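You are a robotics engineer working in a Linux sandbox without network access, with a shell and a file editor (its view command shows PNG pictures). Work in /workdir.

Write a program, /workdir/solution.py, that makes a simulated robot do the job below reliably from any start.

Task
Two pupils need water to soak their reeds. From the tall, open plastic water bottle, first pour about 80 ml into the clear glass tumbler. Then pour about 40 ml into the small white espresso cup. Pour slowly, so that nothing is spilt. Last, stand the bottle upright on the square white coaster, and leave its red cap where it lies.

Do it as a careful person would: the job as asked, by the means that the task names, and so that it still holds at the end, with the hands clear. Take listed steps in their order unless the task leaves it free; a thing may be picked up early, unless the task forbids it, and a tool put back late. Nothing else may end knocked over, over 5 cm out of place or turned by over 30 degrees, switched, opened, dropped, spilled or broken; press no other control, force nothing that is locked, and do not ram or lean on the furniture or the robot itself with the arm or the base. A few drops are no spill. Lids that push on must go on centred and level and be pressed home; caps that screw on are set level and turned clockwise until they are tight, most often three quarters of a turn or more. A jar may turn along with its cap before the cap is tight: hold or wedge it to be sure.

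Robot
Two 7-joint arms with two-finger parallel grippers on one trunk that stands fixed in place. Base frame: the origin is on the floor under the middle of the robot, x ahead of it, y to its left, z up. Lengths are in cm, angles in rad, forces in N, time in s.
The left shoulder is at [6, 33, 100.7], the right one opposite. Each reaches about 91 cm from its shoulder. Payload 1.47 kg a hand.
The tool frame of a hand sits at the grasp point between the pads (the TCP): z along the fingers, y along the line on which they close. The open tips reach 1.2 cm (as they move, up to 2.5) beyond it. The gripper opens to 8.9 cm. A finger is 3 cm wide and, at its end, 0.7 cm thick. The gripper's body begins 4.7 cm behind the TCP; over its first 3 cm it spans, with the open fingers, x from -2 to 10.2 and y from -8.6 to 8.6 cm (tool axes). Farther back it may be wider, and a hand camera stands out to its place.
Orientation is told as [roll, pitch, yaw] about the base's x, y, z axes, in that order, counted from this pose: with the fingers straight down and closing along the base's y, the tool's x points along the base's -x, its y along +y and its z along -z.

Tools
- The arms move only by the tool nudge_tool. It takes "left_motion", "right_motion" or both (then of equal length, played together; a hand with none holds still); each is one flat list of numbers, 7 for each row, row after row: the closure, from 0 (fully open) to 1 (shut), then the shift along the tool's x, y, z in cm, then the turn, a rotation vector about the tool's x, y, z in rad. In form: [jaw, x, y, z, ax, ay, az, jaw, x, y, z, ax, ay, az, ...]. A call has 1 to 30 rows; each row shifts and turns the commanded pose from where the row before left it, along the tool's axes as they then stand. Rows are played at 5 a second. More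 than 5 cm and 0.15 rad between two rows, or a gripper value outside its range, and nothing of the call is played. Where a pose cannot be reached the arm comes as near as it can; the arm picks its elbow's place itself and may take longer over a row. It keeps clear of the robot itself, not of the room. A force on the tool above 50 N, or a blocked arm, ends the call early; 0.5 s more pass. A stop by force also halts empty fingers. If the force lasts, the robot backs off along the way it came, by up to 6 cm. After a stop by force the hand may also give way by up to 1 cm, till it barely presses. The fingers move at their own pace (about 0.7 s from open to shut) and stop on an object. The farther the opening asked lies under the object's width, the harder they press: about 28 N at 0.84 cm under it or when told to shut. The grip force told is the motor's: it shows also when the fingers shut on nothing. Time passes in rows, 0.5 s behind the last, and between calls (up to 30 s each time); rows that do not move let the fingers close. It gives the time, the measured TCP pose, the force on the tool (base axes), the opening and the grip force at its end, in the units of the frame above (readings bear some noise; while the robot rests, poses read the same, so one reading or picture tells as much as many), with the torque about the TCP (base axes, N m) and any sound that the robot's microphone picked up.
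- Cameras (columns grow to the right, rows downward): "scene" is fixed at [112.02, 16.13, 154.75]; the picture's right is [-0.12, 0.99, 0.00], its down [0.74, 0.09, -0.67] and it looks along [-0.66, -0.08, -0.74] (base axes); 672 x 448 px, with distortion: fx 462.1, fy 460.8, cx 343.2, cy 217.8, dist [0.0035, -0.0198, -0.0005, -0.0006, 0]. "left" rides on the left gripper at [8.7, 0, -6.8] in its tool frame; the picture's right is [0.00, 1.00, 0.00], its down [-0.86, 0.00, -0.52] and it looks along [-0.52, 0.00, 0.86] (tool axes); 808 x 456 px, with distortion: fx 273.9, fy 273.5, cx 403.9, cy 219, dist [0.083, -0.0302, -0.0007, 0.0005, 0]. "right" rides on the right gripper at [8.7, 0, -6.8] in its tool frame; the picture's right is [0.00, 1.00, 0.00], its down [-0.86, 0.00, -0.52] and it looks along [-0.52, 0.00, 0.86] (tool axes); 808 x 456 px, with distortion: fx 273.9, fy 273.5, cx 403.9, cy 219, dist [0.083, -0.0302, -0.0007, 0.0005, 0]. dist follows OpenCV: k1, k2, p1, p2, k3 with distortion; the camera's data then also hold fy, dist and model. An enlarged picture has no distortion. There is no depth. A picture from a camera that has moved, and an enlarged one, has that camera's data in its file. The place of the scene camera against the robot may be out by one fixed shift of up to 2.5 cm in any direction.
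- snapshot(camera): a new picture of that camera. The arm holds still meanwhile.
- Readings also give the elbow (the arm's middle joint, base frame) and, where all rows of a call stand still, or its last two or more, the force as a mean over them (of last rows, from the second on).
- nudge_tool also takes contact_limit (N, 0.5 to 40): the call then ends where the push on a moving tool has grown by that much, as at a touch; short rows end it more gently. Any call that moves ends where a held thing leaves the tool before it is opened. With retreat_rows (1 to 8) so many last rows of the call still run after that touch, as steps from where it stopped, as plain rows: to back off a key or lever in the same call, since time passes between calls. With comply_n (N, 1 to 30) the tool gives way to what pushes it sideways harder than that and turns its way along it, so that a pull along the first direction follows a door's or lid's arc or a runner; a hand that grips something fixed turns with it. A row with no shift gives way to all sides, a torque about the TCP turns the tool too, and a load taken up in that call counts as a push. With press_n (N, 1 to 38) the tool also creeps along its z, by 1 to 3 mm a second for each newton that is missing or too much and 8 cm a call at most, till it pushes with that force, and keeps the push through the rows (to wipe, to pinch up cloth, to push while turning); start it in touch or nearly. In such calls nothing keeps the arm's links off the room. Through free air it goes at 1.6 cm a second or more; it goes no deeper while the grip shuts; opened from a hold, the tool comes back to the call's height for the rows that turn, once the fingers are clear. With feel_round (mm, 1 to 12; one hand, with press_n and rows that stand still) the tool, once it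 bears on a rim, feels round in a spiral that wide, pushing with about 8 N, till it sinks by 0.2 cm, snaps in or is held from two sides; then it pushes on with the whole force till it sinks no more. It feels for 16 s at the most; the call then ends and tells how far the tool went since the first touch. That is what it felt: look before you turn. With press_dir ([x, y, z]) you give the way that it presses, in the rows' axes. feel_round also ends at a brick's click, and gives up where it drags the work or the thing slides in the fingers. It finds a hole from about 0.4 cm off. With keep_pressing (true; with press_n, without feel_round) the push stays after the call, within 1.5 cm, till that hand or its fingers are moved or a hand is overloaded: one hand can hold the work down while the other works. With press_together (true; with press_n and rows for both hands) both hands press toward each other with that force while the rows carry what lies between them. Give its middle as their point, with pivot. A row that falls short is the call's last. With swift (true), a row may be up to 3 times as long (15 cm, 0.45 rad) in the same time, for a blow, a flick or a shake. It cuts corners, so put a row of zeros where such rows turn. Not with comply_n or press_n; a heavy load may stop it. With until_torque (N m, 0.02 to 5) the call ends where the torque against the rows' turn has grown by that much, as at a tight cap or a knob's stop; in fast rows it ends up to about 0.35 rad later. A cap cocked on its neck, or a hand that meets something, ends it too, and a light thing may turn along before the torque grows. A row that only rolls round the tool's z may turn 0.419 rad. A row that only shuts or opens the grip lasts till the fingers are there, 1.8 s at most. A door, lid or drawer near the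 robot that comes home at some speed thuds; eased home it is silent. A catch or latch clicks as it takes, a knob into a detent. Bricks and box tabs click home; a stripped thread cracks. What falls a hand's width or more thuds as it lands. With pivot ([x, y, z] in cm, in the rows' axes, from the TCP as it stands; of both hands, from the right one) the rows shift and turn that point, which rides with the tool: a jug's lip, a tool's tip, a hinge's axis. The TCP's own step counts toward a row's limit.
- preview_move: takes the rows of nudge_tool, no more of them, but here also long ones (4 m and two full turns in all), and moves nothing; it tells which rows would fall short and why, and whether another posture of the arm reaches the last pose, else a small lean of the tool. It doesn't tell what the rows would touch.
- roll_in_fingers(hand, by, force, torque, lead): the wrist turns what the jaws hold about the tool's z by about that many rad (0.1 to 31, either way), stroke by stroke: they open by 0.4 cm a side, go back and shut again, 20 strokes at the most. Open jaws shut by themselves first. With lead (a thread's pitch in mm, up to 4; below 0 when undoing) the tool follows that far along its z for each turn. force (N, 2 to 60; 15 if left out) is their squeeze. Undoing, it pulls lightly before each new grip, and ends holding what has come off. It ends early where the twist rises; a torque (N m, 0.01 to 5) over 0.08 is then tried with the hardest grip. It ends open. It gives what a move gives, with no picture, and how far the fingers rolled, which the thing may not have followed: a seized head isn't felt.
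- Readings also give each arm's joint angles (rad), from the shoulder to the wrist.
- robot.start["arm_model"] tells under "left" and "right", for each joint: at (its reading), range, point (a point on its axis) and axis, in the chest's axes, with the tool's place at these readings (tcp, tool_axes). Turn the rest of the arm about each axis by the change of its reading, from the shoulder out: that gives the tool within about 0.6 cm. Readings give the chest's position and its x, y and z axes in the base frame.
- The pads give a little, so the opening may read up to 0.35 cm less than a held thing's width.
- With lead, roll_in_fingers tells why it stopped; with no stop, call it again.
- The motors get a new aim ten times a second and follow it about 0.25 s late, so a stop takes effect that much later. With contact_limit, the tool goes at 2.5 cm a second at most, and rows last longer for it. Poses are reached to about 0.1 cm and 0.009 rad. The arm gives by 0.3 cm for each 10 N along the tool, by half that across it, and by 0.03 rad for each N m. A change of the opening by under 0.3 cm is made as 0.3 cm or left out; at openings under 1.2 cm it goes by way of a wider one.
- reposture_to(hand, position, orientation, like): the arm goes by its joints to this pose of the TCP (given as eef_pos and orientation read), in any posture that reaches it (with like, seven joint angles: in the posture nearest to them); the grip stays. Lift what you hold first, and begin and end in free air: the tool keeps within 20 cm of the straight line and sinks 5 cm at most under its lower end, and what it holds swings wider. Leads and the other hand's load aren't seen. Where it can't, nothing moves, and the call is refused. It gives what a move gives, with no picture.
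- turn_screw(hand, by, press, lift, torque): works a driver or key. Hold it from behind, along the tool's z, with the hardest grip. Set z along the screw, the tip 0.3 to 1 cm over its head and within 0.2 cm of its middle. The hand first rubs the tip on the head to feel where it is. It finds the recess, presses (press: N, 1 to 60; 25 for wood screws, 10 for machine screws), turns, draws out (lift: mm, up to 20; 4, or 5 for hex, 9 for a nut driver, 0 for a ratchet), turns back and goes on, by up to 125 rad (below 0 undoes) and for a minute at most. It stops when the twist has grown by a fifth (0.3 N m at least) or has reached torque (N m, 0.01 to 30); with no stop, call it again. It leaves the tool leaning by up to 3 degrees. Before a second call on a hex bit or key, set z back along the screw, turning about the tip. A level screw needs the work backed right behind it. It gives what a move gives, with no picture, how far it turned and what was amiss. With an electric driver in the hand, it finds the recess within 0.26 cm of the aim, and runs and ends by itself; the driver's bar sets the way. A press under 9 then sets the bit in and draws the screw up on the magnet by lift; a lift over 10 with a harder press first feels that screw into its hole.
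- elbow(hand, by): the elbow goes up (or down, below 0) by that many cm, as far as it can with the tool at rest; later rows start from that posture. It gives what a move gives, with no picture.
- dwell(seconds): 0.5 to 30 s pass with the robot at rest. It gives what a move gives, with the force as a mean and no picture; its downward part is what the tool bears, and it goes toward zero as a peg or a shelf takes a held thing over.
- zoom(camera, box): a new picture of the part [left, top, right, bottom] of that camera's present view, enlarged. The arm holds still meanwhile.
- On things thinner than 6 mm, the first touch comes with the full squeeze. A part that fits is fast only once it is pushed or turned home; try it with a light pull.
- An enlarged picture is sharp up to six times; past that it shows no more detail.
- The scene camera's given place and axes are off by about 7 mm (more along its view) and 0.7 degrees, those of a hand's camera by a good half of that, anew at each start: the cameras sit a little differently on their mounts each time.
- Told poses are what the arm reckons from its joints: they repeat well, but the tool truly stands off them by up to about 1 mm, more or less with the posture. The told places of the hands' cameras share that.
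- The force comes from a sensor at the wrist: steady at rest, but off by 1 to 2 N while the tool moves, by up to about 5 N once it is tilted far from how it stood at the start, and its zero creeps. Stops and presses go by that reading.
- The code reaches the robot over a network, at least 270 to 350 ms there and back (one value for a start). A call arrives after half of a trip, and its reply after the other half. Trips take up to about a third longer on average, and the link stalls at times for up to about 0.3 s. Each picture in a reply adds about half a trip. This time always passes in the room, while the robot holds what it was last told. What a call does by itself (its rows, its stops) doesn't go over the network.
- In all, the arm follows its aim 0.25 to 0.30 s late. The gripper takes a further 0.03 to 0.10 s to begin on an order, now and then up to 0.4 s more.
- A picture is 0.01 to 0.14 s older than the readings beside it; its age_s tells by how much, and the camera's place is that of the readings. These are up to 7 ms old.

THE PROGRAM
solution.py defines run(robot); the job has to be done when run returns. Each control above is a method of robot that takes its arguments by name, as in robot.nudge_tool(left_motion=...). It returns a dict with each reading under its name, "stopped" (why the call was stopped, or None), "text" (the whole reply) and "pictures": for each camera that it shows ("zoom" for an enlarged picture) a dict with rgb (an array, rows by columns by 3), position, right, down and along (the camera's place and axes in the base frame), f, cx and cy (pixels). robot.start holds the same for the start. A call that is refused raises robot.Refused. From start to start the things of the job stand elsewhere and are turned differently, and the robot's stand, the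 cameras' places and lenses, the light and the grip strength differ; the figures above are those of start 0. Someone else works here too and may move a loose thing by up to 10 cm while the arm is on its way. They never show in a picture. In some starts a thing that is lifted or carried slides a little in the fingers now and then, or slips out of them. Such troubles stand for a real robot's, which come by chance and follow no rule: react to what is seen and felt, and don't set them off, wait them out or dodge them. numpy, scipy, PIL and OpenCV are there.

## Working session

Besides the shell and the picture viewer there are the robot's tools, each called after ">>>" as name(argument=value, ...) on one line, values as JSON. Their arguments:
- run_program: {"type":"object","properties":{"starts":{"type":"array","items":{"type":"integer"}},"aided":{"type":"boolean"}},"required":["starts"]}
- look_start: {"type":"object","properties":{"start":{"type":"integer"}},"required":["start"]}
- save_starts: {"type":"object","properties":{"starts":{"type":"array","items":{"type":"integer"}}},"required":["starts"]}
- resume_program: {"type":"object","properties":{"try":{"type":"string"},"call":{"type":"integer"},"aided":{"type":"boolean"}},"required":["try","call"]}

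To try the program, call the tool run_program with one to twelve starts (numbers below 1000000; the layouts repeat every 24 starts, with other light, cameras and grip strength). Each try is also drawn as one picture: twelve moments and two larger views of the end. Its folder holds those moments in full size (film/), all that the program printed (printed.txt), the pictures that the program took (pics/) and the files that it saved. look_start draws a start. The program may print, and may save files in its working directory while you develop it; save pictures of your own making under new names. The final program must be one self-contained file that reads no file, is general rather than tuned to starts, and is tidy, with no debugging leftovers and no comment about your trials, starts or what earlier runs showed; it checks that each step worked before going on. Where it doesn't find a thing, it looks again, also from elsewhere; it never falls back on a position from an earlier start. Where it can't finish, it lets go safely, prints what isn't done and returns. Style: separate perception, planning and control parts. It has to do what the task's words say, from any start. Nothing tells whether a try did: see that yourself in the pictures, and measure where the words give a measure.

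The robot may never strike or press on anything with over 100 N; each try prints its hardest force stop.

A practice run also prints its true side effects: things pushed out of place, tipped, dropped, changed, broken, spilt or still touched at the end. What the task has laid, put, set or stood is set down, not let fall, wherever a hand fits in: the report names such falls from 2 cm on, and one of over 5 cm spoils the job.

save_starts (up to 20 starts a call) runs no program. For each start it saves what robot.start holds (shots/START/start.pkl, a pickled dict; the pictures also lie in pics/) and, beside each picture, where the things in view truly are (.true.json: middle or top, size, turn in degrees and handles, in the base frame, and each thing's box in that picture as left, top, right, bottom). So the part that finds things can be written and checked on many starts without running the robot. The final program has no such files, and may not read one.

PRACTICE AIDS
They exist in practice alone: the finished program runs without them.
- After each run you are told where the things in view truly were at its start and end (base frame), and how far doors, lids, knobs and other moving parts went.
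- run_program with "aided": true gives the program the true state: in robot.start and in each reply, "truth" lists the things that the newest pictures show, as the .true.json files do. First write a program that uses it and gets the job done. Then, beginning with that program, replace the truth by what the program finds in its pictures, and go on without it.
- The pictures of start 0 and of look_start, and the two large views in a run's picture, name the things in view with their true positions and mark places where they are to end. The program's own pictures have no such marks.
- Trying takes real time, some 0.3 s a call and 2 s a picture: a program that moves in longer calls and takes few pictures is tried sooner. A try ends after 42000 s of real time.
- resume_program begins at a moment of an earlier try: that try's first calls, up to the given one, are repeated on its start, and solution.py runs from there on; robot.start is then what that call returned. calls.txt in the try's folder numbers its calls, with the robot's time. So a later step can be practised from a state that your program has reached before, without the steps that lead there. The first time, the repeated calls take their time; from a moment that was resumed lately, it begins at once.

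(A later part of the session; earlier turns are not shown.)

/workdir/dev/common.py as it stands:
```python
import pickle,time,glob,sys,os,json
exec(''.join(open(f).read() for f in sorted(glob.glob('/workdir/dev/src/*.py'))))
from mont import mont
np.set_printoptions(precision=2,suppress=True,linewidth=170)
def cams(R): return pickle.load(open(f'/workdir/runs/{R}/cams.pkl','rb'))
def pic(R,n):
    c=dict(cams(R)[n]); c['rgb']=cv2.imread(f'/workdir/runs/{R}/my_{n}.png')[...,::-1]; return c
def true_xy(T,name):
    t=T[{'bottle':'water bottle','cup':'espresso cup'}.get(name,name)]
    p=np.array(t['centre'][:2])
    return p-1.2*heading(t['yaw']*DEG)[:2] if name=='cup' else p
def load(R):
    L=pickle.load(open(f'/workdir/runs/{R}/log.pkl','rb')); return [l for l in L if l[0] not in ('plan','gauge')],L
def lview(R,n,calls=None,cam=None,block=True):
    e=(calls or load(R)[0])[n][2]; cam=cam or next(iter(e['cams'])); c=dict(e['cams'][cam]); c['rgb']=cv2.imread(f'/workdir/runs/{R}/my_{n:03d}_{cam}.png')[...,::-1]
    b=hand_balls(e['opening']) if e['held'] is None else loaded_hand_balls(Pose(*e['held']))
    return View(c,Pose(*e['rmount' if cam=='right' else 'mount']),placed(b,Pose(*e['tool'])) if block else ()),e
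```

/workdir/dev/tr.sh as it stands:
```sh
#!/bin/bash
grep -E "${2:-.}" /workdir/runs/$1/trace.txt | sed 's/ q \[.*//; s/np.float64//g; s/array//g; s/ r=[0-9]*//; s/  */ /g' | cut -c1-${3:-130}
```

>>> run_program(starts=[11,5,4,27,26,3], aided=true)

```text
start 11: the program ran to its end; ended at 234 s after 101 calls; force stops 0; side effects: none; picture: runs/012_start11/film.png
truly, at the start (base frame, cm): water bottle middle [69.1, 2.9, 85.6], turned -123.0 degrees; tumbler middle [87.8, 20.8, 79.9], turned 57.0 degrees; espresso cup middle [75.7, 13.1, 78.1], turned -146.0 degrees; coaster middle [47.2, -3.7, 75.1], turned 131.0 degrees; cork phone stand middle [57.3, -12.7, 81.6], turned 60.0 degrees; glasses case middle [59.0, 7.4, 76.8], turned 53.0 degrees
truly, at the end (base frame, cm): water bottle middle [47.2, -3.8, 85.9], turned -116.0 degrees; tumbler middle [87.8, 20.8, 79.9], turned 57.0 degrees; espresso cup middle [75.7, 13.1, 78.1], turned -146.0 degrees; coaster middle [47.2, -3.7, 75.1], turned 131.0 degrees; glasses case middle [59.0, 7.4, 76.8], turned 53.0 degrees; mouse mat middle [80.6, 15.5, 75.1], turned 45.0 degrees
truly, parts that move: black laptop print key slides from 0 (shut) to 2 (open) mm: -0 at the start, -0 to -0 on the way, -0 at the end; black laptop backup key slides from 0 (shut) to 2 (open) mm: -0 at the start, -0 to -0 on the way, -0 at the end; black laptop power button slides from 0 (shut) to 2 (open) mm: -0 at the start, -0 to -0 on the way, -0 at the end; black laptop send key slides from 0 (shut) to 2 (open) mm: -0 at the start, -0 to -0 on the way, -0 at the end; black laptop end key slides from 0 (shut) to 2 (open) mm: -0 at the start, -0 to -0 on the way, -0 at the end; black laptop right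 key slides from 0 (shut) to 2 (open) mm: -0 at the start, -0 to -0 on the way, -0 at the end; black laptop delete key slides from 0 (shut) to 2 (open) mm: -0 at the start, -0 to -0 on the way, -0 at the end; gaming chair left armrest slides from 0 (shut) to 70 (open) mm: -0 at the start, -0 to -0 on the way, -0 at the end
Done: 80 ml into the tumbler (77 ml poured).
Done: 40 ml into the cup (36 ml poured).
Done: the bottle stood on the coaster.
real 1482 sim 232.0

start 5: the program ran to its end; ended at 530 s after 261 calls; force stops 0; side effects: none; picture: runs/012_start5/film.png
truly, at the start (base frame, cm): water bottle middle [66.0, -3.3, 85.6], turned -21.0 degrees; tumbler middle [72.7, 17.4, 79.9], turned 77.0 degrees; espresso cup middle [90.2, 19.4, 78.1], turned -153.0 degrees; coaster middle [50.2, -2.8, 75.1], turned 57.0 degrees; cork phone stand middle [57.3, -12.7, 81.6], turned 60.0 degrees; glasses case middle [59.0, 7.4, 76.8], turned 53.0 degrees
truly, at the end (base frame, cm): water bottle middle [50.2, -2.9, 85.9], turned -4.0 degrees; tumbler middle [72.7, 17.4, 79.9], turned 77.0 degrees; espresso cup middle [90.2, 19.4, 78.1], turned -153.0 degrees; coaster middle [50.2, -2.8, 75.1], turned 57.0 degrees; mouse mat middle [80.6, 15.5, 75.1], turned 45.0 degrees; glasses case middle [59.0, 7.4, 76.8], turned 53.0 degrees
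truly, parts that move: black laptop print key slides from 0 (shut) to 2 (open) mm: -0 at the start, -0 to -0 on the way, -0 at the end; black laptop backup key slides from 0 (shut) to 2 (open) mm: -0 at the start, -0 to -0 on the way, -0 at the end; black laptop power button slides from 0 (shut) to 2 (open) mm: -0 at the start, -0 to -0 on the way, -0 at the end; black laptop send key slides from 0 (shut) to 2 (open) mm: -0 at the start, -0 to -0 on the way, -0 at the end; black laptop end key slides from 0 (shut) to 2 (open) mm: -0 at the start, -0 to -0 on the way, -0 at the end; black laptop right key slides from 0 (shut) to 2 (open) mm: -0 at the start, -0 to -0 on the way, -0 at the end; black laptop delete key slides from 0 (shut) to 2 (open) mm: -0 at the start, -0 to -0 on the way, -0 at the end; gaming chair left armrest slides from 0 (shut) to 70 (open) mm: -0 at the start, -0 to -0 on the way, -0 at the end
Done: 80 ml into the tumbler (75 ml poured).
Done: 40 ml into the cup (42 ml poured).
Done: the bottle stood on the coaster.
real 1969 sim 528.1

start 4: the program ran to its end; ended at 712 s after 365 calls; force stops 0; side effects: none; picture: runs/012_start4/film.png
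truly, at the start (base frame, cm): water bottle middle [69.9, 1.8, 85.6], turned 135.0 degrees; tumbler middle [90.9, 20.3, 79.9], turned 132.0 degrees; espresso cup middle [81.1, 12.5, 78.1], turned 169.0 degrees; coaster middle [47.4, -4.1, 75.1], turned -45.0 degrees; cork phone stand middle [60.8, -9.2, 81.6], turned 60.0 degrees; glasses case middle [62.6, 10.9, 76.8], turned 53.0 degrees
truly, at the end (base frame, cm): water bottle middle [47.2, -4.3, 85.9], turned 131.0 degrees; tumbler middle [90.9, 20.3, 79.9], turned 132.0 degrees; espresso cup middle [81.1, 12.5, 78.1], turned 169.0 degrees; coaster middle [47.4, -4.1, 75.1], turned -45.0 degrees; glasses case middle [62.6, 10.9, 76.8], turned 53.0 degrees; mouse mat middle [84.1, 19.1, 75.1], turned 45.0 degrees; cork phone stand middle [60.8, -9.2, 81.6], turned 60.0 degrees; bottle cap middle [82.0, -2.8, 75.8], turned 45.0 degrees
truly, parts that move: black laptop print key slides from 0 (shut) to 2 (open) mm: -0 at the start, -0 to -0 on the way, -0 at the end; black laptop backup key slides from 0 (shut) to 2 (open) mm: -0 at the start, -0 to -0 on the way, -0 at the end; black laptop send key slides from 0 (shut) to 2 (open) mm: -0 at the start, -0 to -0 on the way, -0 at the end; black laptop end key slides from 0 (shut) to 2 (open) mm: -0 at the start, -0 to -0 on the way, -0 at the end; black laptop power button slides from 0 (shut) to 2 (open) mm: -0 at the start, -0 to -0 on the way, -0 at the end; black laptop right key slides from 0 (shut) to 2 (open) mm: -0 at the start, -0 to -0 on the way, -0 at the end; black laptop down key slides from 0 (shut) to 2 (open) mm: -0 at the start, -0 to -0 on the way, -0 at the end; black laptop delete key slides from 0 (shut) to 2 (open) mm: -0 at the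 start, -0 to -0 on the way, -0 at the end
Done: 80 ml into the tumbler (81 ml poured).
Done: 40 ml into the cup (44 ml poured).
Done: the bottle stood on the coaster.
real 2593 sim 710.9

start 27: the program ran to its end; ended at 435 s after 213 calls; force stops 0; side effects: none; picture: runs/012_start27/film.png
truly, at the start (base frame, cm): water bottle middle [64.4, -1.1, 85.6], turned 7.0 degrees; tumbler middle [81.5, 20.3, 79.9], turned -57.0 degrees; espresso cup middle [70.2, 16.5, 78.1], turned -45.0 degrees; coaster middle [50.2, -2.8, 75.1], turned 57.0 degrees; glasses case middle [59.0, 7.4, 76.8], turned 53.0 degrees; cork phone stand middle [57.3, -12.7, 81.6], turned 60.0 degrees
truly, at the end (base frame, cm): water bottle middle [50.3, -2.8, 85.9], turned 28.0 degrees; tumbler middle [81.5, 20.3, 79.9], turned -57.0 degrees; espresso cup middle [70.2, 16.5, 78.1], turned -45.0 degrees; coaster middle [50.2, -2.8, 75.1], turned 57.0 degrees; glasses case middle [59.0, 7.4, 76.8], turned 53.0 degrees; mouse mat middle [80.6, 15.5, 75.1], turned 45.0 degrees
truly, parts that move: black laptop print key slides from 0 (shut) to 2 (open) mm: -0 at the start, -0 to -0 on the way, -0 at the end; black laptop backup key slides from 0 (shut) to 2 (open) mm: -0 at the start, -0 to -0 on the way, -0 at the end; black laptop power button slides from 0 (shut) to 2 (open) mm: -0 at the start, -0 to -0 on the way, -0 at the end; black laptop send key slides from 0 (shut) to 2 (open) mm: -0 at the start, -0 to -0 on the way, -0 at the end; black laptop end key slides from 0 (shut) to 2 (open) mm: -0 at the start, -0 to -0 on the way, -0 at the end; black laptop right key slides from 0 (shut) to 2 (open) mm: -0 at the start, -0 to -0 on the way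, -0 at the end; black laptop delete key slides from 0 (shut) to 2 (open) mm: -0 at the start, -0 to -0 on the way, -0 at the end; gaming chair left armrest slides from 0 (shut) to 70 (open) mm: -0 at the start, -0 to -0 on the way, -0 at the end
Done: 80 ml into the tumbler (80 ml poured).
Done: 40 ml into the cup (38 ml poured).
Done: the bottle stood on the coaster.
real 1786 sim 433.1

start 26: the program ran to its end; ended at 443 s after 213 calls; force stops 0; side effects: none; picture: runs/012_start26/film.png
truly, at the start (base frame, cm): water bottle middle [74.6, -1.5, 85.6], turned 18.0 degrees; tumbler middle [85.3, 5.9, 79.9], turned 14.0 degrees; espresso cup middle [85.8, 22.4, 78.1], turned 83.0 degrees; coaster middle [50.1, -8.1, 75.1], turned 51.0 degrees; cork phone stand middle [64.3, -12.7, 81.6], turned 60.0 degrees
truly, at the end (base frame, cm): water bottle middle [50.2, -8.5, 85.9], turned -11.0 degrees; tumbler middle [85.3, 5.9, 79.9], turned 14.0 degrees; espresso cup middle [85.8, 22.4, 78.1], turned 83.0 degrees; coaster middle [50.1, -8.1, 75.1], turned 51.0 degrees; glasses case middle [66.1, 7.4, 76.8], turned 53.0 degrees; mouse mat middle [87.7, 15.5, 75.1], turned 45.0 degrees
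truly, parts that move: black laptop end key slides from 0 (shut) to 2 (open) mm: -0 at the start, -0 to -0 on the way, -0 at the end; black laptop send key slides from 0 (shut) to 2 (open) mm: -0 at the start, -0 to -0 on the way, -0 at the end; black laptop backup key slides from 0 (shut) to 2 (open) mm: -0 at the start, -0 to -0 on the way, -0 at the end; black laptop print key slides from 0 (shut) to 2 (open) mm: -0 at the start, -0 to -0 on the way, -0 at the end; black laptop right key slides from 0 (shut) to 2 (open) mm: -0 at the start, -0 to -0 on the way, -0 at the end; black laptop down key slides from 0 (shut) to 2 (open) mm: -0 at the start, -0 to -0 on the way, -0 at the end; black laptop power button slides from 0 (shut) to 2 (open) mm: -0 at the start, -0 to -0 on the way, -0 at the end; gaming chair left armrest slides from 0 (shut) to 70 (open) mm: -0 at the start, -0 to -0 on the way, -0 at the end
The level cannot be read; the amount in the cup is reckoned from the flow.
Done: 80 ml into the tumbler (81 ml poured).
Done: 40 ml into the cup (40 ml poured).
Done: the bottle stood on the coaster.
real 2072 sim 441.2

start 3: the program ran to its end; ended at 289 s after 120 calls; force stops 0; side effects: none; picture: runs/012_start3/film.png
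truly, at the start (base frame, cm): water bottle middle [64.4, -1.1, 85.6], turned 7.0 degrees; tumbler middle [81.5, 20.3, 79.9], turned -57.0 degrees; espresso cup middle [70.2, 16.5, 78.1], turned -45.0 degrees; coaster middle [50.2, -2.8, 75.1], turned 57.0 degrees; cork phone stand middle [57.3, -12.7, 81.6], turned 60.0 degrees
truly, at the end (base frame, cm): water bottle middle [50.2, -3.1, 85.9], turned -1.0 degrees; tumbler middle [81.5, 20.3, 79.9], turned -57.0 degrees; espresso cup middle [70.2, 16.5, 78.1], turned -45.0 degrees; coaster middle [50.2, -2.8, 75.1], turned 57.0 degrees; glasses case middle [59.0, 7.4, 76.8], turned 53.0 degrees; mouse mat middle [80.6, 15.5, 75.1], turned 45.0 degrees
truly, parts that move: black laptop print key slides from 0 (shut) to 2 (open) mm: -0 at the start, -0 to -0 on the way, -0 at the end; black laptop backup key slides from 0 (shut) to 2 (open) mm: -0 at the start, -0 to -0 on the way, -0 at the end; black laptop power button slides from 0 (shut) to 2 (open) mm: -0 at the start, -0 to -0 on the way, -0 at the end; black laptop send key slides from 0 (shut) to 2 (open) mm: -0 at the start, -0 to -0 on the way, -0 at the end; black laptop end key slides from 0 (shut) to 2 (open) mm: -0 at the start, -0 to -0 on the way, -0 at the end; black laptop right key slides from 0 (shut) to 2 (open) mm: -0 at the start, -0 to -0 on the way, -0 at the end; black laptop delete key slides from 0 (shut) to 2 (open) mm: -0 at the start, -0 to -0 on the way, -0 at the end; gaming chair left armrest slides from 0 (shut) to 70 (open) mm: -0 at the start, -0 to -0 on the way, -0 at the end
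Done: 80 ml into the tumbler (80 ml poured).
Done: 40 ml into the cup (35 ml poured).
Done: the bottle stood on the coaster.
real 1644 sim 286.8
```

```bash
cd /workdir/dev && cat pours.py vv.py t19.py vess.py | head -120; python pours.py 012_start11 012_start5 012_start4 012_start27 012_start26 012_start3
```

```text
from common import *
def pours(R):
    calls,L=load(R); out=[]; k=-1; plan=None; vol=None
    for name,kw,e in L:
        if name=='plan': plan=dict(e,rows=[],R=R); continue
        if name=='gauge':
            if plan and plan['rows']: plan['left']=e['v']; out.append(plan); plan=None
            continue
        k+=1
        if plan is None or not e.get('held'): continue
        b=Pose(*e['tool'])@Pose(*e['held'])
        if name=='nudge_tool' and e['where'][-1]=='pour':
            R_=Rotation.from_euler("xyz", e['left_orientation']).as_matrix() @ FINGERS_DOWN
            after=Pose(np.array(e['left_eef_pos']),R_)@Pose(*e['held'])
            plan['rows'].append((k,len(kw['left_motion'])//7,np.arccos(b.R[2,2])/DEG,np.arccos(after.R[2,2])/DEG,[c[2]['time_s'] for c in calls[:k] if 'time_s' in c[2]][-1],e['time_s']))
            plan['held']=Pose(*e['held']); plan['tool']=Pose(np.array(e['left_eef_pos']),R_)
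        elif plan['rows'] and 'held_after' not in plan and np.abs(e['held'][0]-plan['held'].p).max()>0: plan['held_after']=Pose(*e['held'])
    return out
if __name__=='__main__':
  for R in sys.argv[1:]:
    for p in pours(R):
        print(R,'V %.1f want %.1f got %s'%(p['v'],p['a'],p['left'] and round(p['v']-p['left'],1)),'rows',len(p['tilts']),'tilt change by held after %.2f'%((np.arccos((p['tool']@p['held_after']).R[2,2])-np.arccos((p['tool']@p['held']).R[2,2]))/DEG))
        i=0
        for k,n,a,b,t0,t1 in p['rows']:
            print('   call',k,n,'start %.2f (plan %.2f) end %.2f (plan %.2f)'%(a,p['tilts'][max(i-1,0)]/DEG,b,p['tilts'][i+n-1]/DEG),'dt %.2f'%(t1-t0)); i+=n
from vess import *
ims=[];lab=[]
for R in sys.argv[1:]:
    calls,L=load(R)
    for l in open(f'/workdir/runs/{R}/trace.txt'):
        if 'VERIFY' in l:
            n=int(l.split()[0][1:]); name=l.split()[-1]
            v,e=lview(R,n,calls); rs,zs,M,P=rz_map(v,name,true_xy(e['true'],name),75.1); pk=peaks(rs,zs,M); print(R,n,name,np.array(pk).tolist())
            im=v.rgb.astype(np.uint8)[...,::-1].copy()
            for (r,z,_),c in zip(pk,((0,0,255),(0,255,0),(255,0,0))):
                for p in v.project(at_height(P,75.1+z)+circle(r,0,all_round(24))): cv2.circle(im,tuple(np.int32(p.round())),2,c,-1)
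            c=np.int32(v.project(at_height(P,79))); x=np.clip(c[0]-230,0,max(0,im.shape[1]-460)); ims.append(im[:,x:x+460]); lab.append(f'{R} {n}')
mont(ims,'m1.png',3,0.9,lab)
from common import *
ims=[];lab=[]
for R,n in (('009_start6',116),('009_start1',116),('009_start5',205)):
    v,e=lview(R,n); P=at_height(true_xy(e['true'],'tumbler'),75.1+9.4); P=confirm_thing(v,'tumbler',P)
    f=unit(at_height(P-v.camera.p,0)); img=np.log(cv2.GaussianBlur(v.rgb,(0,0),0.6)+20)
    zs=np.arange(-0.5,6,0.02)[:,None]; a0=azimuth_of(f); row=[]
    for side,a in (('back',a0),('front',a0+np.pi)):
        A=a+np.linspace(-60,60,300)*DEG
        pts=at_height(P,75.1)+circle(3.3,zs,A); s=v.sample(img,pts)
        g=np.linalg.norm(ndimage.gaussian_filter1d(s[:,100:200].mean(1),1.5,axis=0,order=1),axis=-1)/0.02
        pk=np.flatnonzero((g==ndimage.maximum_filter1d(g,11))&(g>0.25)); print(R,side,[(round(zs[k,0],2).item(),round(g[k].item(),1)) for k in pk])
        row.append(v.sample(v.rgb,pts)[::-1,:,::-1].astype(np.uint8))
    d=at_height(P,78)-v.camera.p; print(' dz/dr',-d[2]/np.hypot(*d[:2]))
    ims.append(np.hstack(row)); lab.append(R)
mont(ims,'m1.png',3,0.8,lab)
from common import *
def rz_map(v,name,xy,z0):
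    """edge strength for circles (r,z) on the vessel axis, seen through its mouth"""
    top=z0+SHAPES[name].top; P=at_height(xy,z0+SHAPES[name].mark); P=confirm_thing(v,name,P) if confirm_thing(v,name,P) is not None else P
    rin={'cup':2.5,'tumbler':3.6}[name]
    rs=np.arange(1.0,rin+0.15,0.01); zs=np.arange(0.3,SHAPES[name].top-1,0.02); A=all_round(120)
    img=np.log(cv2.GaussianBlur(v.rgb,(0,0),0.8)+20); out=[]; eye=v.camera.p
    for z in zs:
        pts=at_height(P,z0+z)+circle(rs[:,None],0,A)
        s=v.sample(img,pts); g=np.linalg.norm(ndimage.gaussian_filter1d(s,1.5,axis=0,order=1),axis=-1)/0.01
        hit=pts+(eye-pts)*((top-z0-z)/(eye[2]-z0-z))
        vis=(np.linalg.norm(hit[...,:2]-P[:2],axis=-1)<rin)&(v.sample(v.clear,pts)>0.99)
        out.append((g/(g+1.5)*vis).sum(1)/np.maximum(vis.sum(1),50))
    return rs,zs,np.array(out),P
def peaks(rs,zs,M,n=3):
    idx=np.argwhere(M==ndimage.maximum_filter(M,(21,15))); idx=sorted(idx,key=lambda i:-M[tuple(i)])[:n]
    return [(round(rs[j],2),round(zs[i],2),round(float(M[i,j]),2)) for i,j in idx]
if __name__=='__main__':
  ims=[];lab=[]
  for R,n,name in (('008_start4',79,'tumbler'),('008_start4',81,'tumbler'),('008_start4',87,'tumbler'),('008_start4',158,'tumbler'),('008_start4',98,'cup'),('008_start4',104,'cup'),('008_start4',164,'cup'),('007_start4',80,'cup'),('007_start4',74,'tumbler')):
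    v,e=lview(R,n); rs,zs,M,P=rz_map(v,name,true_xy(e['true'],name),75.06); pk=peaks(rs,zs,M); print(R,n,name,np.array(pk).tolist())
    im=v.rgb.astype(np.uint8)[...,::-1].copy()
    for (r,z,_),c in zip(pk,((0,0,255),(0,255,0),(255,0,0))):
        for p in v.project(at_height(P,75.06+z)+circle(r,0,all_round(40))): cv2.circle(im,tuple(np.int32(p.round())),1,c,-1)
    c=np.int32(v.project(at_height(P,79))); x=np.clip(c[0]-230,0,max(0,im.shape[1]-460)); ims.append(im[:,x:x+460]); lab.append(f'{R} {n}')
  mont(ims,'m1.png',3,1.2,lab)
012_start11 V 286.6 want 80.0 got 76.8 rows 50 tilt change by held after -0.04
   call 50 30 start 72.98 (plan 73.13) end 87.49 (plan 87.78) dt 7.50
   call 51 20 start 87.49 (plan 87.78) end 77.03 (plan 76.82) dt 4.90
012_start11 V 209.8 want 40.0 got 35.9 rows 35 tilt change by held after -0.13
   call 67 30 start 76.24 (plan 76.51) end 88.16 (plan 88.34) dt 7.70
   call 68 5 start 88.16 (plan 88.34) end 78.23 (plan 78.34) dt 1.90
012_start5 V 225.1 want 80.0 got 75.0 rows 50 tilt change by held after -2.96
   call 94 30 start 75.75 (plan 75.85) end 90.24 (plan 90.47) dt 7.50
   call 95 20 start 90.24 (plan 90.47) end 79.45 (plan 79.55) dt 5.00
012_start5 V 150.2 want 40.0 got 41.7 rows 35 tilt change by held after -0.04
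   call 191 30 start 79.15 (plan 79.16) end 90.99 (plan 91.10) dt 7.50
   call 192 5 start 90.99 (plan 91.10) end 81.41 (plan 81.10) dt 2.00
012_start4 V 236.4 want 80.0 got 81.1 rows 50 tilt change by held after -0.06
   call 225 30 start 75.39 (plan 75.35) end 89.91 (plan 89.97) dt 7.50
   call 226 20 start 89.91 (plan 89.97) end 79.00 (plan 79.03) dt 4.90
012_start4 V 155.4 want 40.0 got 33.9 rows 35 tilt change by held after -1.76
   call 279 30 start 78.62 (plan 78.93) end 90.83 (plan 90.85) dt 7.40
   call 280 5 start 90.83 (plan 90.85) end 80.99 (plan 80.85) dt 1.90
012_start4 V 121.4 want 6.1 got 9.8 rows 21 tilt change by held after -0.00
   call 333 21 start 80.36 (plan 80.49) end 81.45 (plan 81.42) dt 5.70
012_start27 V 239.8 want 80.0 got 80.1 rows 50 tilt change by held after -0.01
   call 50 30 start 75.28 (plan 75.21) end 89.82 (plan 89.82) dt 7.70
   call 51 20 start 89.82 (plan 89.82) end 78.68 (plan 78.87) dt 4.90
012_start27 V 159.7 want 40.0 got 37.6 rows 35 tilt change by held after -0.17
   call 142 30 start 78.79 (plan 78.73) end 90.75 (plan 90.64) dt 7.80
   call 143 5 start 90.75 (plan 90.64) end 80.62 (plan 80.64) dt 2.00
012_start26 V 236.9 want 80.0 got 54.5 rows 50 tilt change by held after -1.70
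   call 94 30 start 75.30 (plan 75.33) end 90.20 (plan 89.95) dt 7.60
   call 95 20 start 90.20 (plan 89.95) end 79.02 (plan 79.01) dt 4.80
012_start26 V 182.3 want 25.5 got 26.6 rows 29 tilt change by held after -0.05
   call 151 29 start 77.74 (plan 77.72) end 79.18 (plan 79.34) dt 7.40
012_start26 V 155.8 want 40.0 got None rows 35 tilt change by held after 0.03
   call 166 30 start 78.65 (plan 78.91) end 90.93 (plan 90.83) dt 7.50
   call 167 5 start 90.93 (plan 90.83) end 80.87 (plan 80.83) dt 1.90
012_start3 V 242.1 want 80.0 got 71.1 rows 50 tilt change by held after -0.26
   call 53 30 start 75.28 (plan 75.10) end 89.71 (plan 89.72) dt 7.70
   call 54 20 start 89.71 (plan 89.72) end 78.78 (plan 78.77) dt 5.00
012_start3 V 171.0 want 8.9 got 8.8 rows 22 tilt change by held after -0.01
   call 69 22 start 78.34 (plan 78.23) end 79.66 (plan 79.56) dt 6.10
012_start3 V 162.2 want 40.0 got 35.0 rows 35 tilt change by held after 0.02
   call 86 30 start 78.41 (plan 78.62) end 90.58 (plan 90.52) dt 7.70
   call 87 5 start 90.58 (plan 90.52) end 80.58 (plan 80.52) dt 2.00
```

```bash
cd /workdir/dev && ./tr.sh 012_start4 "hold|width|force|MOVED|GAUGE|PLAN|SOUND" 100 | sed 's/ err.*//' | grep -v STOPPED
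```

```text
#34 t=83.9 width 5.56 5.51
#36 t=86.4 hold [ 0.06 0.04 -0.02] [-0.08 -0. 0.01] 5.51 11.8
#38 t=90.7 hold [ 0.07 0.07 -0.02] [-0.12 0.1 0.01] 5.51 11.2
#41 t=94.7 hold [0.04 0.05 0.02] [-0.1 0.07 0.01] 5.51 12.2
#42 t=94.7 GAUGE 236.42569388284102
#42 t=94.7 PLAN V 236.4 want 80.0 50 max 91.41
#45 t=107.3 hold [-0.04 0.04 -0.22] [-0.25 -7.25 0.05] 5.47 11.2
#47 t=111.4 hold [-0.19 0.08 -0.38] [ -0.18 -11.75 0.07] 5.47 10.7
#49 t=118.0 hold [-0.14 0.08 -0.41] [ -0.08 -11.76 0.08] 5.47 10.9
#51 t=124.1 hold [-0.16 0.1 -0.42] [ -0.15 -11.79 0.07] 5.47 10.9
#53 t=130.6 force -2.19 [69.84 1.81 88.45]
#55 t=136.7 force 0.4 [69.97 1.76 87. ]
#82 t=173.0 width 5.59 5.44
#84 t=175.4 hold [ 0.1 0.05 -0.1 ] [-0.02 -0.27 0.08] 5.44 11.4
#86 t=179.6 hold [ 0.09 0.25 -0.1 ] [-0.04 -0.19 0.08] 5.44 11.2
#89 t=190.3 hold [ 0.11 0.1 -0.08] [-0.06 -0.27 0.08] 5.47 11.3
#91 t=194.5 hold [ 0.04 0.08 -0.07] [ 0.01 -0.29 0.08] 5.47 11.5
#93 t=198.7 hold [-0.01 0.03 -0.23] [-0.16 -5.37 0.09] 5.47 11.8
#96 t=207.8 hold [-0.08 0.01 -0.34] [ -0.21 -10.93 0.1 ] 5.44 11.0
#98 t=214.1 hold [-0.08 0.04 -0.3 ] [ -0.17 -10.88 0.1 ] 5.44 11.5
#100 t=220.5 force -2.07 [69.96 1.72 88.39]
#102 t=226.9 force 0.0 [69.89 1.78 86.94]
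#129 t=262.8 width 5.619999999999999 5.47
#131 t=265.8 hold [ 0.16 0.03 -0.92] [-0.04 -4.85 0.06] 5.47 11.4
#133 t=270.0 hold [ 0.17 0.05 -0.94] [-0.04 -4.84 0.06] 5.47 10.9
#136 t=280.7 hold [ 0.17 0. -0.96] [-0.19 -4.86 0.06] 5.47 11.1
#138 t=284.8 hold [ 0.18 0.07 -0.93] [-0.07 -4.95 0.06] 5.47 11.6
#140 t=288.7 hold [ 0.43 0.01 -1.25] [ 0.15 -18.38 0.11] 5.47 10.8
#143 t=297.8 hold [ 0.39 0.01 -1.04] [ 0.15 -19.38 0.11] 5.47 11.0
#145 t=304.1 hold [ 0.41 0.01 -1.11] [ 0.15 -19.38 0.11] 5.44 11.0
#147 t=310.5 force -2.04 [69.71 1.94 89.25]
#149 t=316.7 force 0.11 [69.73 1.9 87.86]
#176 t=352.8 width 5.565 5.44
#178 t=355.3 hold [-0.05 0.05 -1.3 ] [ 0.32 -8.13 -0.1 ] 5.44 11.5
#180 t=359.7 hold [-0.01 0.07 -1.37] [ 0.32 -8.1 -0.1 ] 5.44 11.0
#182 t=362.2 hold [-0.03 0.12 -1.28] [ 0.29 -8.08 -0.1 ] 5.44 10.9
#184 t=368.6 force -2.26 [69.07 2.17 89.29]
#186 t=373.9 force 0.17 [69.09 2.15 88.41]
#187 t=375.5 MOVED water bottle [69.0, 2.2, 85.7] [69.3, 2.0, 85.7] hand [69.09 2.15 88.41]
#213 t=410.2 width 5.619999999999999 5.47
#215 t=412.7 hold [0.1 0.06 0.01] [ 0.22 -0.11 0.09] 5.47 9.1
#217 t=416.9 hold [ 0.06 0.02 -0.05] [ 0.17 -0.15 0.09] 5.47 9.8
#220 t=427.4 hold [-0.12 0.04 -1.24] [ 0.03 -4.36 0.09] 5.47 9.9
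#222 t=431.6 hold [-0.12 0.05 -1.21] [ 0.01 -4.52 0.08] 5.47 9.6
#224 t=435.4 hold [-0.12 0.05 -1.24] [-0.01 -4.36 0.08] 5.47 9.7
#228 t=451.1 hold [-0.08 0.04 -1.29] [-0.02 -4.46 0.09] 5.47 10.1
#230 t=457.8 hold [-0.16 0.09 -1.65] [ 0.15 -9.08 0.09] 5.47 10.2
#232 t=463.6 hold [-0.15 0.16 -1.73] [ 0.19 -9.12 0.09] 5.47 9.3
#234 t=469.9 force -1.5 [69.42 1.7 89.8 ]
#236 t=476.2 force 0.29 [69.42 1.78 88.3 ]
#263 t=512.0 width 5.565 5.44
#265 t=514.4 hold [ 0.08 0.07 -0.1 ] [ 0.07 0.07 -0.12] 5.44 11.4
#267 t=518.7 hold [ 0.06 0.05 -0.02] [ 0.08 -0.02 -0.12] 5.44 11.7
#270 t=522.8 hold [ 0.02 0.06 -0.04] [ 0.04 0.1 -0.12] 5.44 10.6
#271 t=522.8 GAUGE 155.361229557949
#271 t=522.8 PLAN V 155.4 want 40.0 35 max 93.47
#274 t=534.2 hold [-0.16 0.08 -1.17] [ 0.06 -9.84 -0.09] 5.44 11.4
#276 t=538.9 hold [-0.18 0.11 -1.17] [ 0.28 -9.66 -0.06] 5.44 10.9
#278 t=543.2 hold [-0.16 0.05 -1.18] [ 0.08 -9.62 -0.08] 5.44 11.7
#282 t=555.5 hold [-0.15 0.07 -1.25] [ 0.05 -13.3 -0.15] 5.47 11.5
#284 t=562.7 hold [ 0.44 -0. -1.16] [ 0.05 -21. -0.03] 5.44 11.3
#286 t=567.3 hold [ 0.46 -0. -1.3 ] [ 0.05 -19.5 -0.04] 5.44 11.4
#288 t=573.8 force -1.21 [68.91 2.21 89.56]
#290 t=580.3 force 0.15 [68.99 2.17 87.95]
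#294 t=587.4 MOVED water bottle [68.4, 2.6, 85.7] [67.9, 2.8, 85.6] hand [68.98 2.18 87.96]
#317 t=617.2 width 5.619999999999999 5.47
#319 t=619.8 hold [0.09 0.08 0.03] [ 0.25 0.1 -0.03] 5.47 9.3
#321 t=624.0 hold [0.07 0.04 0.01] [ 0.22 0.03 -0.03] 5.47 10.4
#324 t=628.1 hold [-0.01 0.1 -0.48] [ 0.02 -1.14 -0.03] 5.47 9.6
#325 t=628.1 GAUGE 121.43791130556102
#325 t=628.1 PLAN V 121.4 want 6.1 21 max 93.42
#328 t=639.6 hold [ 0.01 0.08 -0.41] [ 0.05 -1.22 -0.02] 5.47 10.0
#330 t=644.1 hold [ 0.04 0.08 -0.42] [ 0.14 -1.22 -0.02] 5.47 9.8
#332 t=648.4 hold [-0.01 0.08 -0.42] [ 0.09 -1.29 -0.02] 5.47 9.8
#335 t=657.1 hold [ 0.02 0.06 -0.42] [ 0.1 -1.3 -0.02] 5.47 10.2
#337 t=664.2 hold [-0.02 0.02 -0.39] [-0.01 -1.21 -0.02] 5.47 10.0
#340 t=668.4 hold [-0.04 0.06 -0.75] [ 0.03 -2.03 -0.02] 5.47 9.5
#341 t=668.4 GAUGE 111.60725513417799
#344 t=676.8 hold [ 0.47 0.1 -0.95] [ 0.1 -2.26 -0.02] 5.51 9.5
#347 t=681.5 hold [ 0.44 0.08 -0.95] [ 0.13 -2.33 -0.02] 5.47 9.6
#349 t=686.4 force -0.96 [46.78 -4.02 89.29]
#351 t=692.4 force 0.21 [46.87 -4.05 87.86]
```

```bash
cd /workdir/dev && python vv.py 012_start11 012_start5 012_start4 012_start27 012_start26 012_start3; ./tr.sh 012_start26 "hold|lines|level|GAUGE|PLAN" 150 | sed 's/ err.*//' | tail -48
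```

```text
012_start11 96 tumbler [[3.28, 3.8, 0.55], [3.37, 3.68, 0.55], [2.88, 4.3, 0.46]]
012_start11 100 cup [[2.46, 3.32, 0.65], [2.6, 3.86, 0.35], [2.31, 4.28, 0.32]]
012_start5 256 tumbler [[3.38, 3.7, 0.55], [2.36, 5.02, 0.41], [2.6, 4.72, 0.4]]
012_start5 260 cup [[2.5, 3.44, 0.65], [1.16, 2.22, 0.27], [1.44, 4.88, 0.24]]
012_start4 360 tumbler [[3.43, 3.74, 0.56], [3.27, 3.98, 0.55], [3.08, 4.22, 0.53]]
012_start4 364 cup [[2.49, 3.42, 0.66], [2.6, 3.78, 0.35], [2.34, 4.1, 0.33]]
012_start27 208 tumbler [[3.33, 3.82, 0.5], [2.64, 4.66, 0.41], [2.41, 4.94, 0.4]]
012_start27 212 cup [[2.51, 3.16, 0.59], [2.59, 3.74, 0.36], [2.46, 4.02, 0.36]]
012_start26 208 tumbler [[3.36, 3.76, 0.54], [3.46, 3.62, 0.54], [2.08, 4.2, 0.37]]
012_start26 212 cup [[2.48, 3.3, 0.54], [2.6, 3.76, 0.46], [2.32, 4.22, 0.43]]
012_start3 115 tumbler [[3.41, 3.72, 0.54], [3.25, 3.94, 0.53], [2.77, 4.56, 0.45]]
012_start3 119 cup [[2.5, 3.22, 0.59], [2.4, 4.66, 0.32], [2.55, 3.88, 0.32]]
#102 t=224.7 hold [ 0.21 -0.05 -0.33] [ 0.02 -6.03 0.04] 5.48 12.5
#104 t=229.4 hold [ 0.19 -0.08 -0.32] [ 0.11 -6.23 0.05] 5.48 12.1
#137 t=283.1 hold [ 0.05 -0.1 -0.26] [ 0.03 -0.17 0.03] 5.55 15.8
#139 t=287.5 hold [ 0.06 -0.1 -0.24] [-0.01 -0.17 0.03] 5.55 14.9
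#140 t=287.5 lines [ 1.56 6.12 10.42]
#140 t=287.5 level ((6.43), (182.9))
#142 t=292.5 hold [ 0.03 -0.12 -0.29] [ 0.03 -0.25 0.03] 5.55 15.4
#143 t=292.5 lines [ 1.6 6.16 10.48]
#143 t=292.5 level ((6.39), (181.7))
#143 t=292.5 GAUGE 182.32418149819614
#143 t=292.5 PLAN V 182.3 want 25.5 29 max 91.50
#146 t=304.3 hold [-0.02 -0.1 -0.23] [-0.15 0.05 0.03] 5.55 15.2
#148 t=308.3 hold [ 0.05 -0.13 -0.24] [-0.08 -4.7 0.07] 5.55 15.2
#150 t=312.1 hold [ 0.04 -0.13 -0.31] [-0.2 -4.58 0.06] 5.55 14.7
#153 t=322.4 hold [ 0.06 -0.11 -0.29] [-0.22 -4.64 0.06] 5.55 15.6
#155 t=329.4 hold [ 0.07 -0.11 -0.34] [-0.25 -4.64 0.06] 5.55 15.4
#156 t=329.4 lines [ 1.06 5.2 10.44]
#156 t=329.4 level ((5.49), (155.5))
#158 t=333.6 hold [ 0.07 -0.11 -0.24] [-0.08 -4.64 0.07] 5.55 14.9
#159 t=333.6 lines [ 5.16 10.4 ]
#159 t=333.6 level ((5.52), (156.1))
#159 t=333.6 GAUGE 155.77300820623867
#159 t=333.6 PLAN V 155.8 want 40.0 35 max 93.45
#161 t=343.4 hold [ 0.03 -0.03 -0.26] [-0.03 -4.66 0.07] 5.55 15.4
#163 t=347.8 hold [ 0.05 -0.11 -0.28] [-0.06 -4.75 0.07] 5.55 15.5
#165 t=351.9 hold [ 0.05 -0.12 -0.31] [-0.04 -4.65 0.06] 5.55 14.4
#169 t=364.4 hold [ 0.07 -0.09 -0.29] [ 0.13 -4.8 0.08] 5.55 14.6
#172 t=373.3 hold [ 0.05 -0.06 -0.24] [ 0.03 -4.79 0.07] 5.55 14.2
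#173 t=373.3 lines [ 3.74 10.36]
#173 t=373.3 level ((4.18), (117.2))
#175 t=377.5 hold [ 0.05 -0.15 -0.26] [-0.24 -4.72 0.06] 5.55 15.3
#176 t=377.5 lines [ 3.72 4.1 10.36 10.76]
#176 t=377.5 level ((3.54), (98.5))
#178 t=382.4 hold [ 0.07 -0.1 -0.25] [ 0.04 -4.65 0.07] 5.55 15.0
#179 t=382.4 lines [10.44 10.86]
#179 t=382.4 level None
#181 t=387.6 hold [ 0.07 -0.08 -0.25] [-0.02 -4.86 0.07] 5.55 15.4
#182 t=387.6 lines [ 3.6 10.34]
#182 t=387.6 level None
#184 t=392.3 hold [-0.11 -0.03 -0.28] [ 0.39 -5.07 0.09] 5.52 13.8
#185 t=392.3 lines [4.52]
#185 t=392.3 level None
#187 t=396.6 hold [-0.19 -0.07 -0.33] [ 0.43 -5.04 0.11] 5.52 14.1
#188 t=396.6 lines [4.5]
#188 t=396.6 level None
#189 t=401.2 GAUGE None
#192 t=405.9 hold [-0.26 -0.02 -0.37] [ 0.21 -5.42 0.1 ] 5.45 12.7
#195 t=410.8 hold [-0.24 -0.08 -0.34] [ 0.28 -5.43 0.11] 5.45 12.4
```

View /workdir/dev/m1.png

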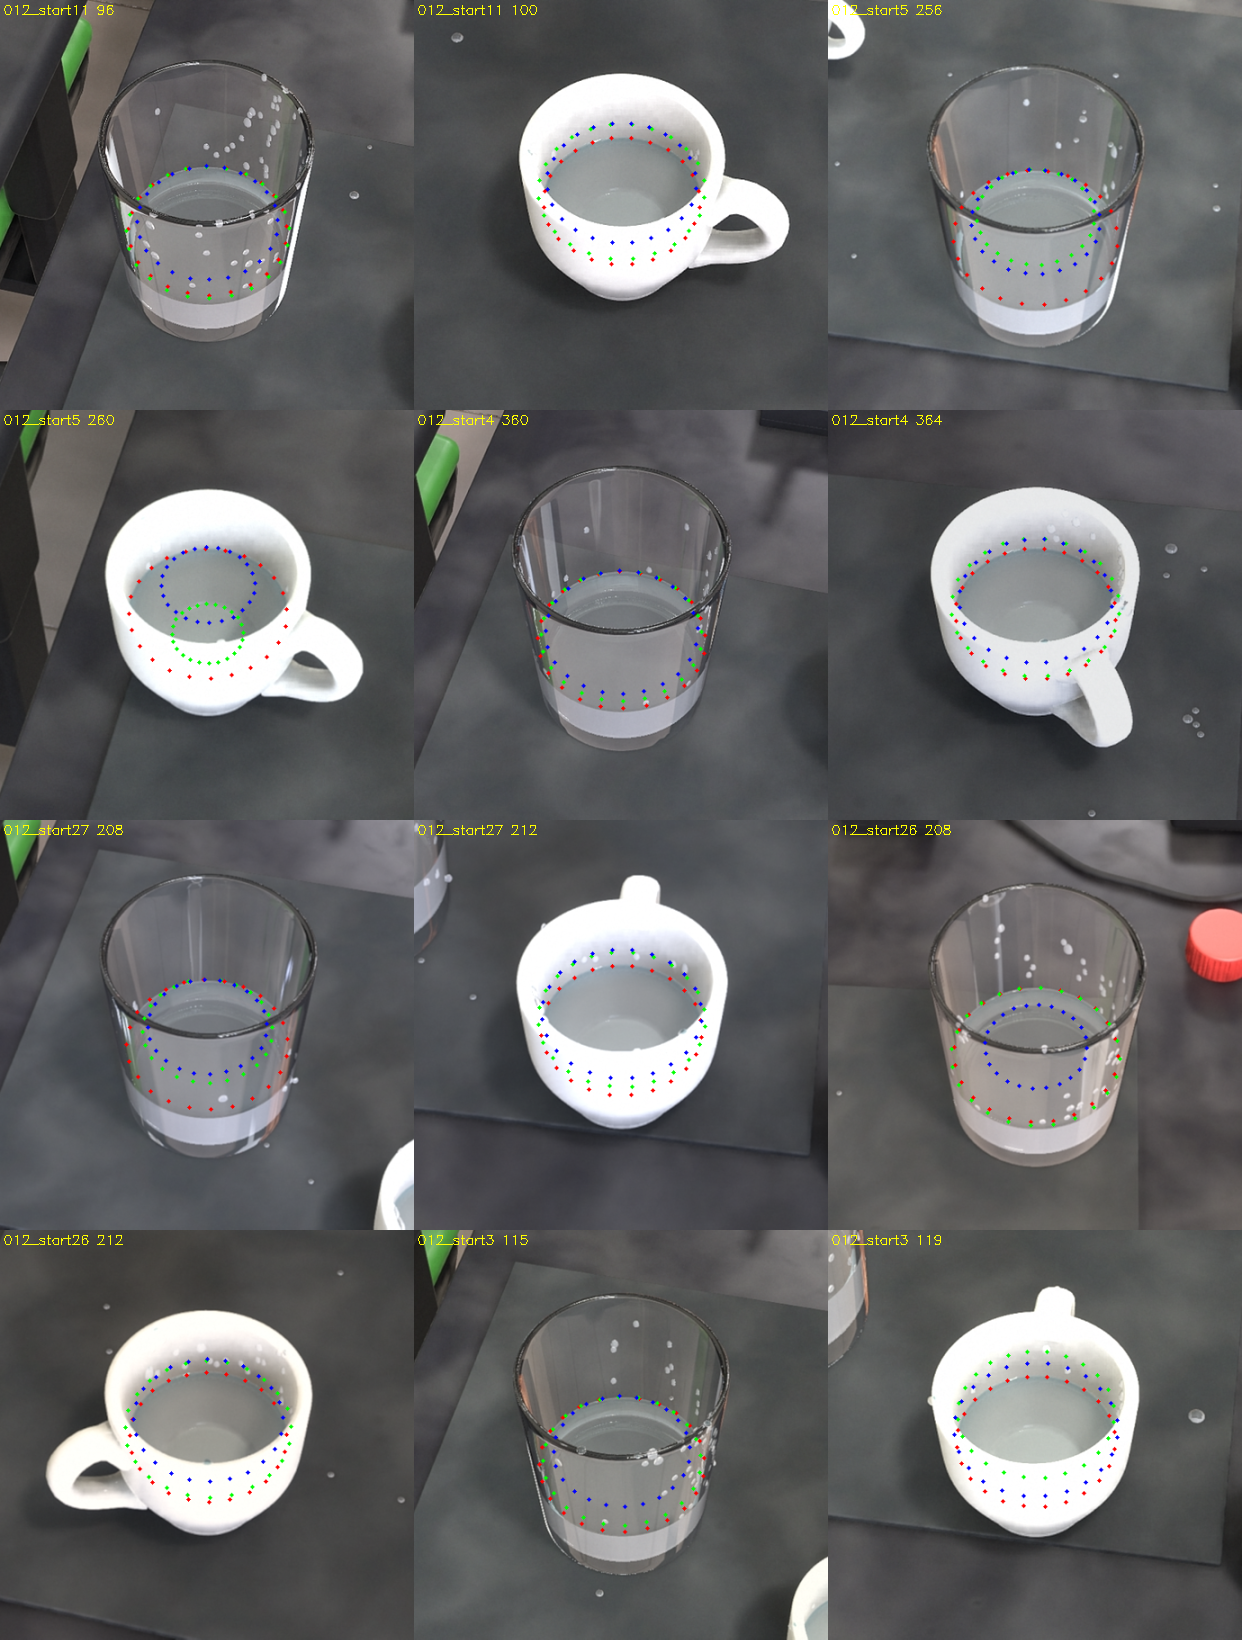

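```bash
cd /workdir/dev && cat lv.py uw.py t22.py
```

```text
from common import *
def show(items,cols=4,scale=0.6):
  ims=[];lab=[]
  for R,n in items:
    v,e=lview(R,n,block=False); b=Pose(*e['tool'])@Pose(*e['held']); sc=squeezed(e['opening']+0.08)
    im=v.rgb.astype(np.uint8)[...,::-1].copy()
    for h in (0,4.3,LABEL_TOP):
        for p in v.project(far_wall(b,sc,h,np.linspace(-70,70,9)*DEG)): cv2.circle(im,tuple(np.int32(p.round())),2,(0,255,0),-1)
    ims.append(im); lab.append(f'{R} {n}')
  mont(ims,'m1.png',cols,scale,lab)
if __name__=='__main__':
  R=sys.argv[1]; show([(R,int(n)) for n in sys.argv[2:]])
from common import *
def unwrap(R,n,calls):
    v,e=lview(R,n,calls,block=False); b=Pose(*e['tool'])@Pose(*e['held']); sc=squeezed(5.59)
    hs=np.arange(0.5,13,0.03)[:,None]; A=np.linspace(-70,70,141)*DEG
    im=v.sample(v.rgb,far_wall(b,sc,hs,A))[::-1,:,::-1].astype(np.uint8).copy()
    ls=wall_lines(v,b,sc)
    for h in ls: y=int(len(hs)-1-(h-0.5)/0.03); im[y,62:78]=(0,0,255)
    return im,ls,water_level(v,b,sc)
if __name__=='__main__':
    ims=[];lab=[]
    for a in sys.argv[1:]:
        R,*ns=a.split(','); calls,L=load(R)
        ns=[int(n) for n in ns] or [k for k,c in enumerate(calls) if c[0]=='zoom' and any('gauge' in w or 'level' in w for w in c[2]['where'])]
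        for n in ns:
            im,ls,lv=unwrap(R,n,calls); ims.append(im); lab.append(f'{R[9:]}:{n} {lv and round(lv,2)}')
    mont(ims,'m1.png',12,1,lab)
from common import *
for R in sys.argv[1:]:
    calls,L=load(R)
    for n,c in enumerate(calls):
        if c[0]=='zoom' and 'gauge' in c[2].get('where',[]):
            v,e=lview(R,n,calls,block=False); b=Pose(*e['tool'])@Pose(*e['held']); sc=squeezed(5.59)
            t=lambda m:1000*np.median(np.log(v.sample(v.rgb,far_wall(b,sc,m+np.linspace(-.2,.2,9)[:,None]))+20).mean(0)@[-.5,1,-.5])
            lv=water_level(v,b,sc); print(R[9:],n,lv and round(lv,2),' '.join('%.1f:%d,%d'%(h,t(h-.35)-t(h+.35),t(h-.35)-t(1)) for h in wall_lines(v,b,sc) if t(h-.35)>t(h+.35)))
```

```bash
cd /workdir/dev && sed -i 's/far_wall(b,sc,h,np.linspace(-70,70,9)\*DEG)/far_wall(b,sc,h)[::17]/' lv.py && sed -i 's/far_wall(b,sc,hs,A)/far_wall(b,sc,hs)/' uw.py && python lv.py 012_start26 173 176 179 182 185 188 && python t22.py 012_start26
```

```text
26 39 8.3 8.0:28,15 8.8:0,-11 10.4:0,-9
26 42 8.26 8.1:30,16 10.5:10,-11
26 100 None 6.1:19,8
26 140 6.44 6.1:13,12 10.4:2,-13
26 143 6.43 6.1:15,14 10.4:0,-18
26 156 5.51 5.2:17,6 10.4:5,-19
26 159 5.52 5.1:12,7 10.4:5,-17
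26 173 4.23 3.8:12,0 10.3:0,-12
26 176 3.52 3.7:21,4 10.3:5,-15 10.7:5,-19
26 179 4.29 3.9:8,3
26 182 4.14 3.6:7,3 10.3:10,-21
26 185 None 
26 188 None 
```

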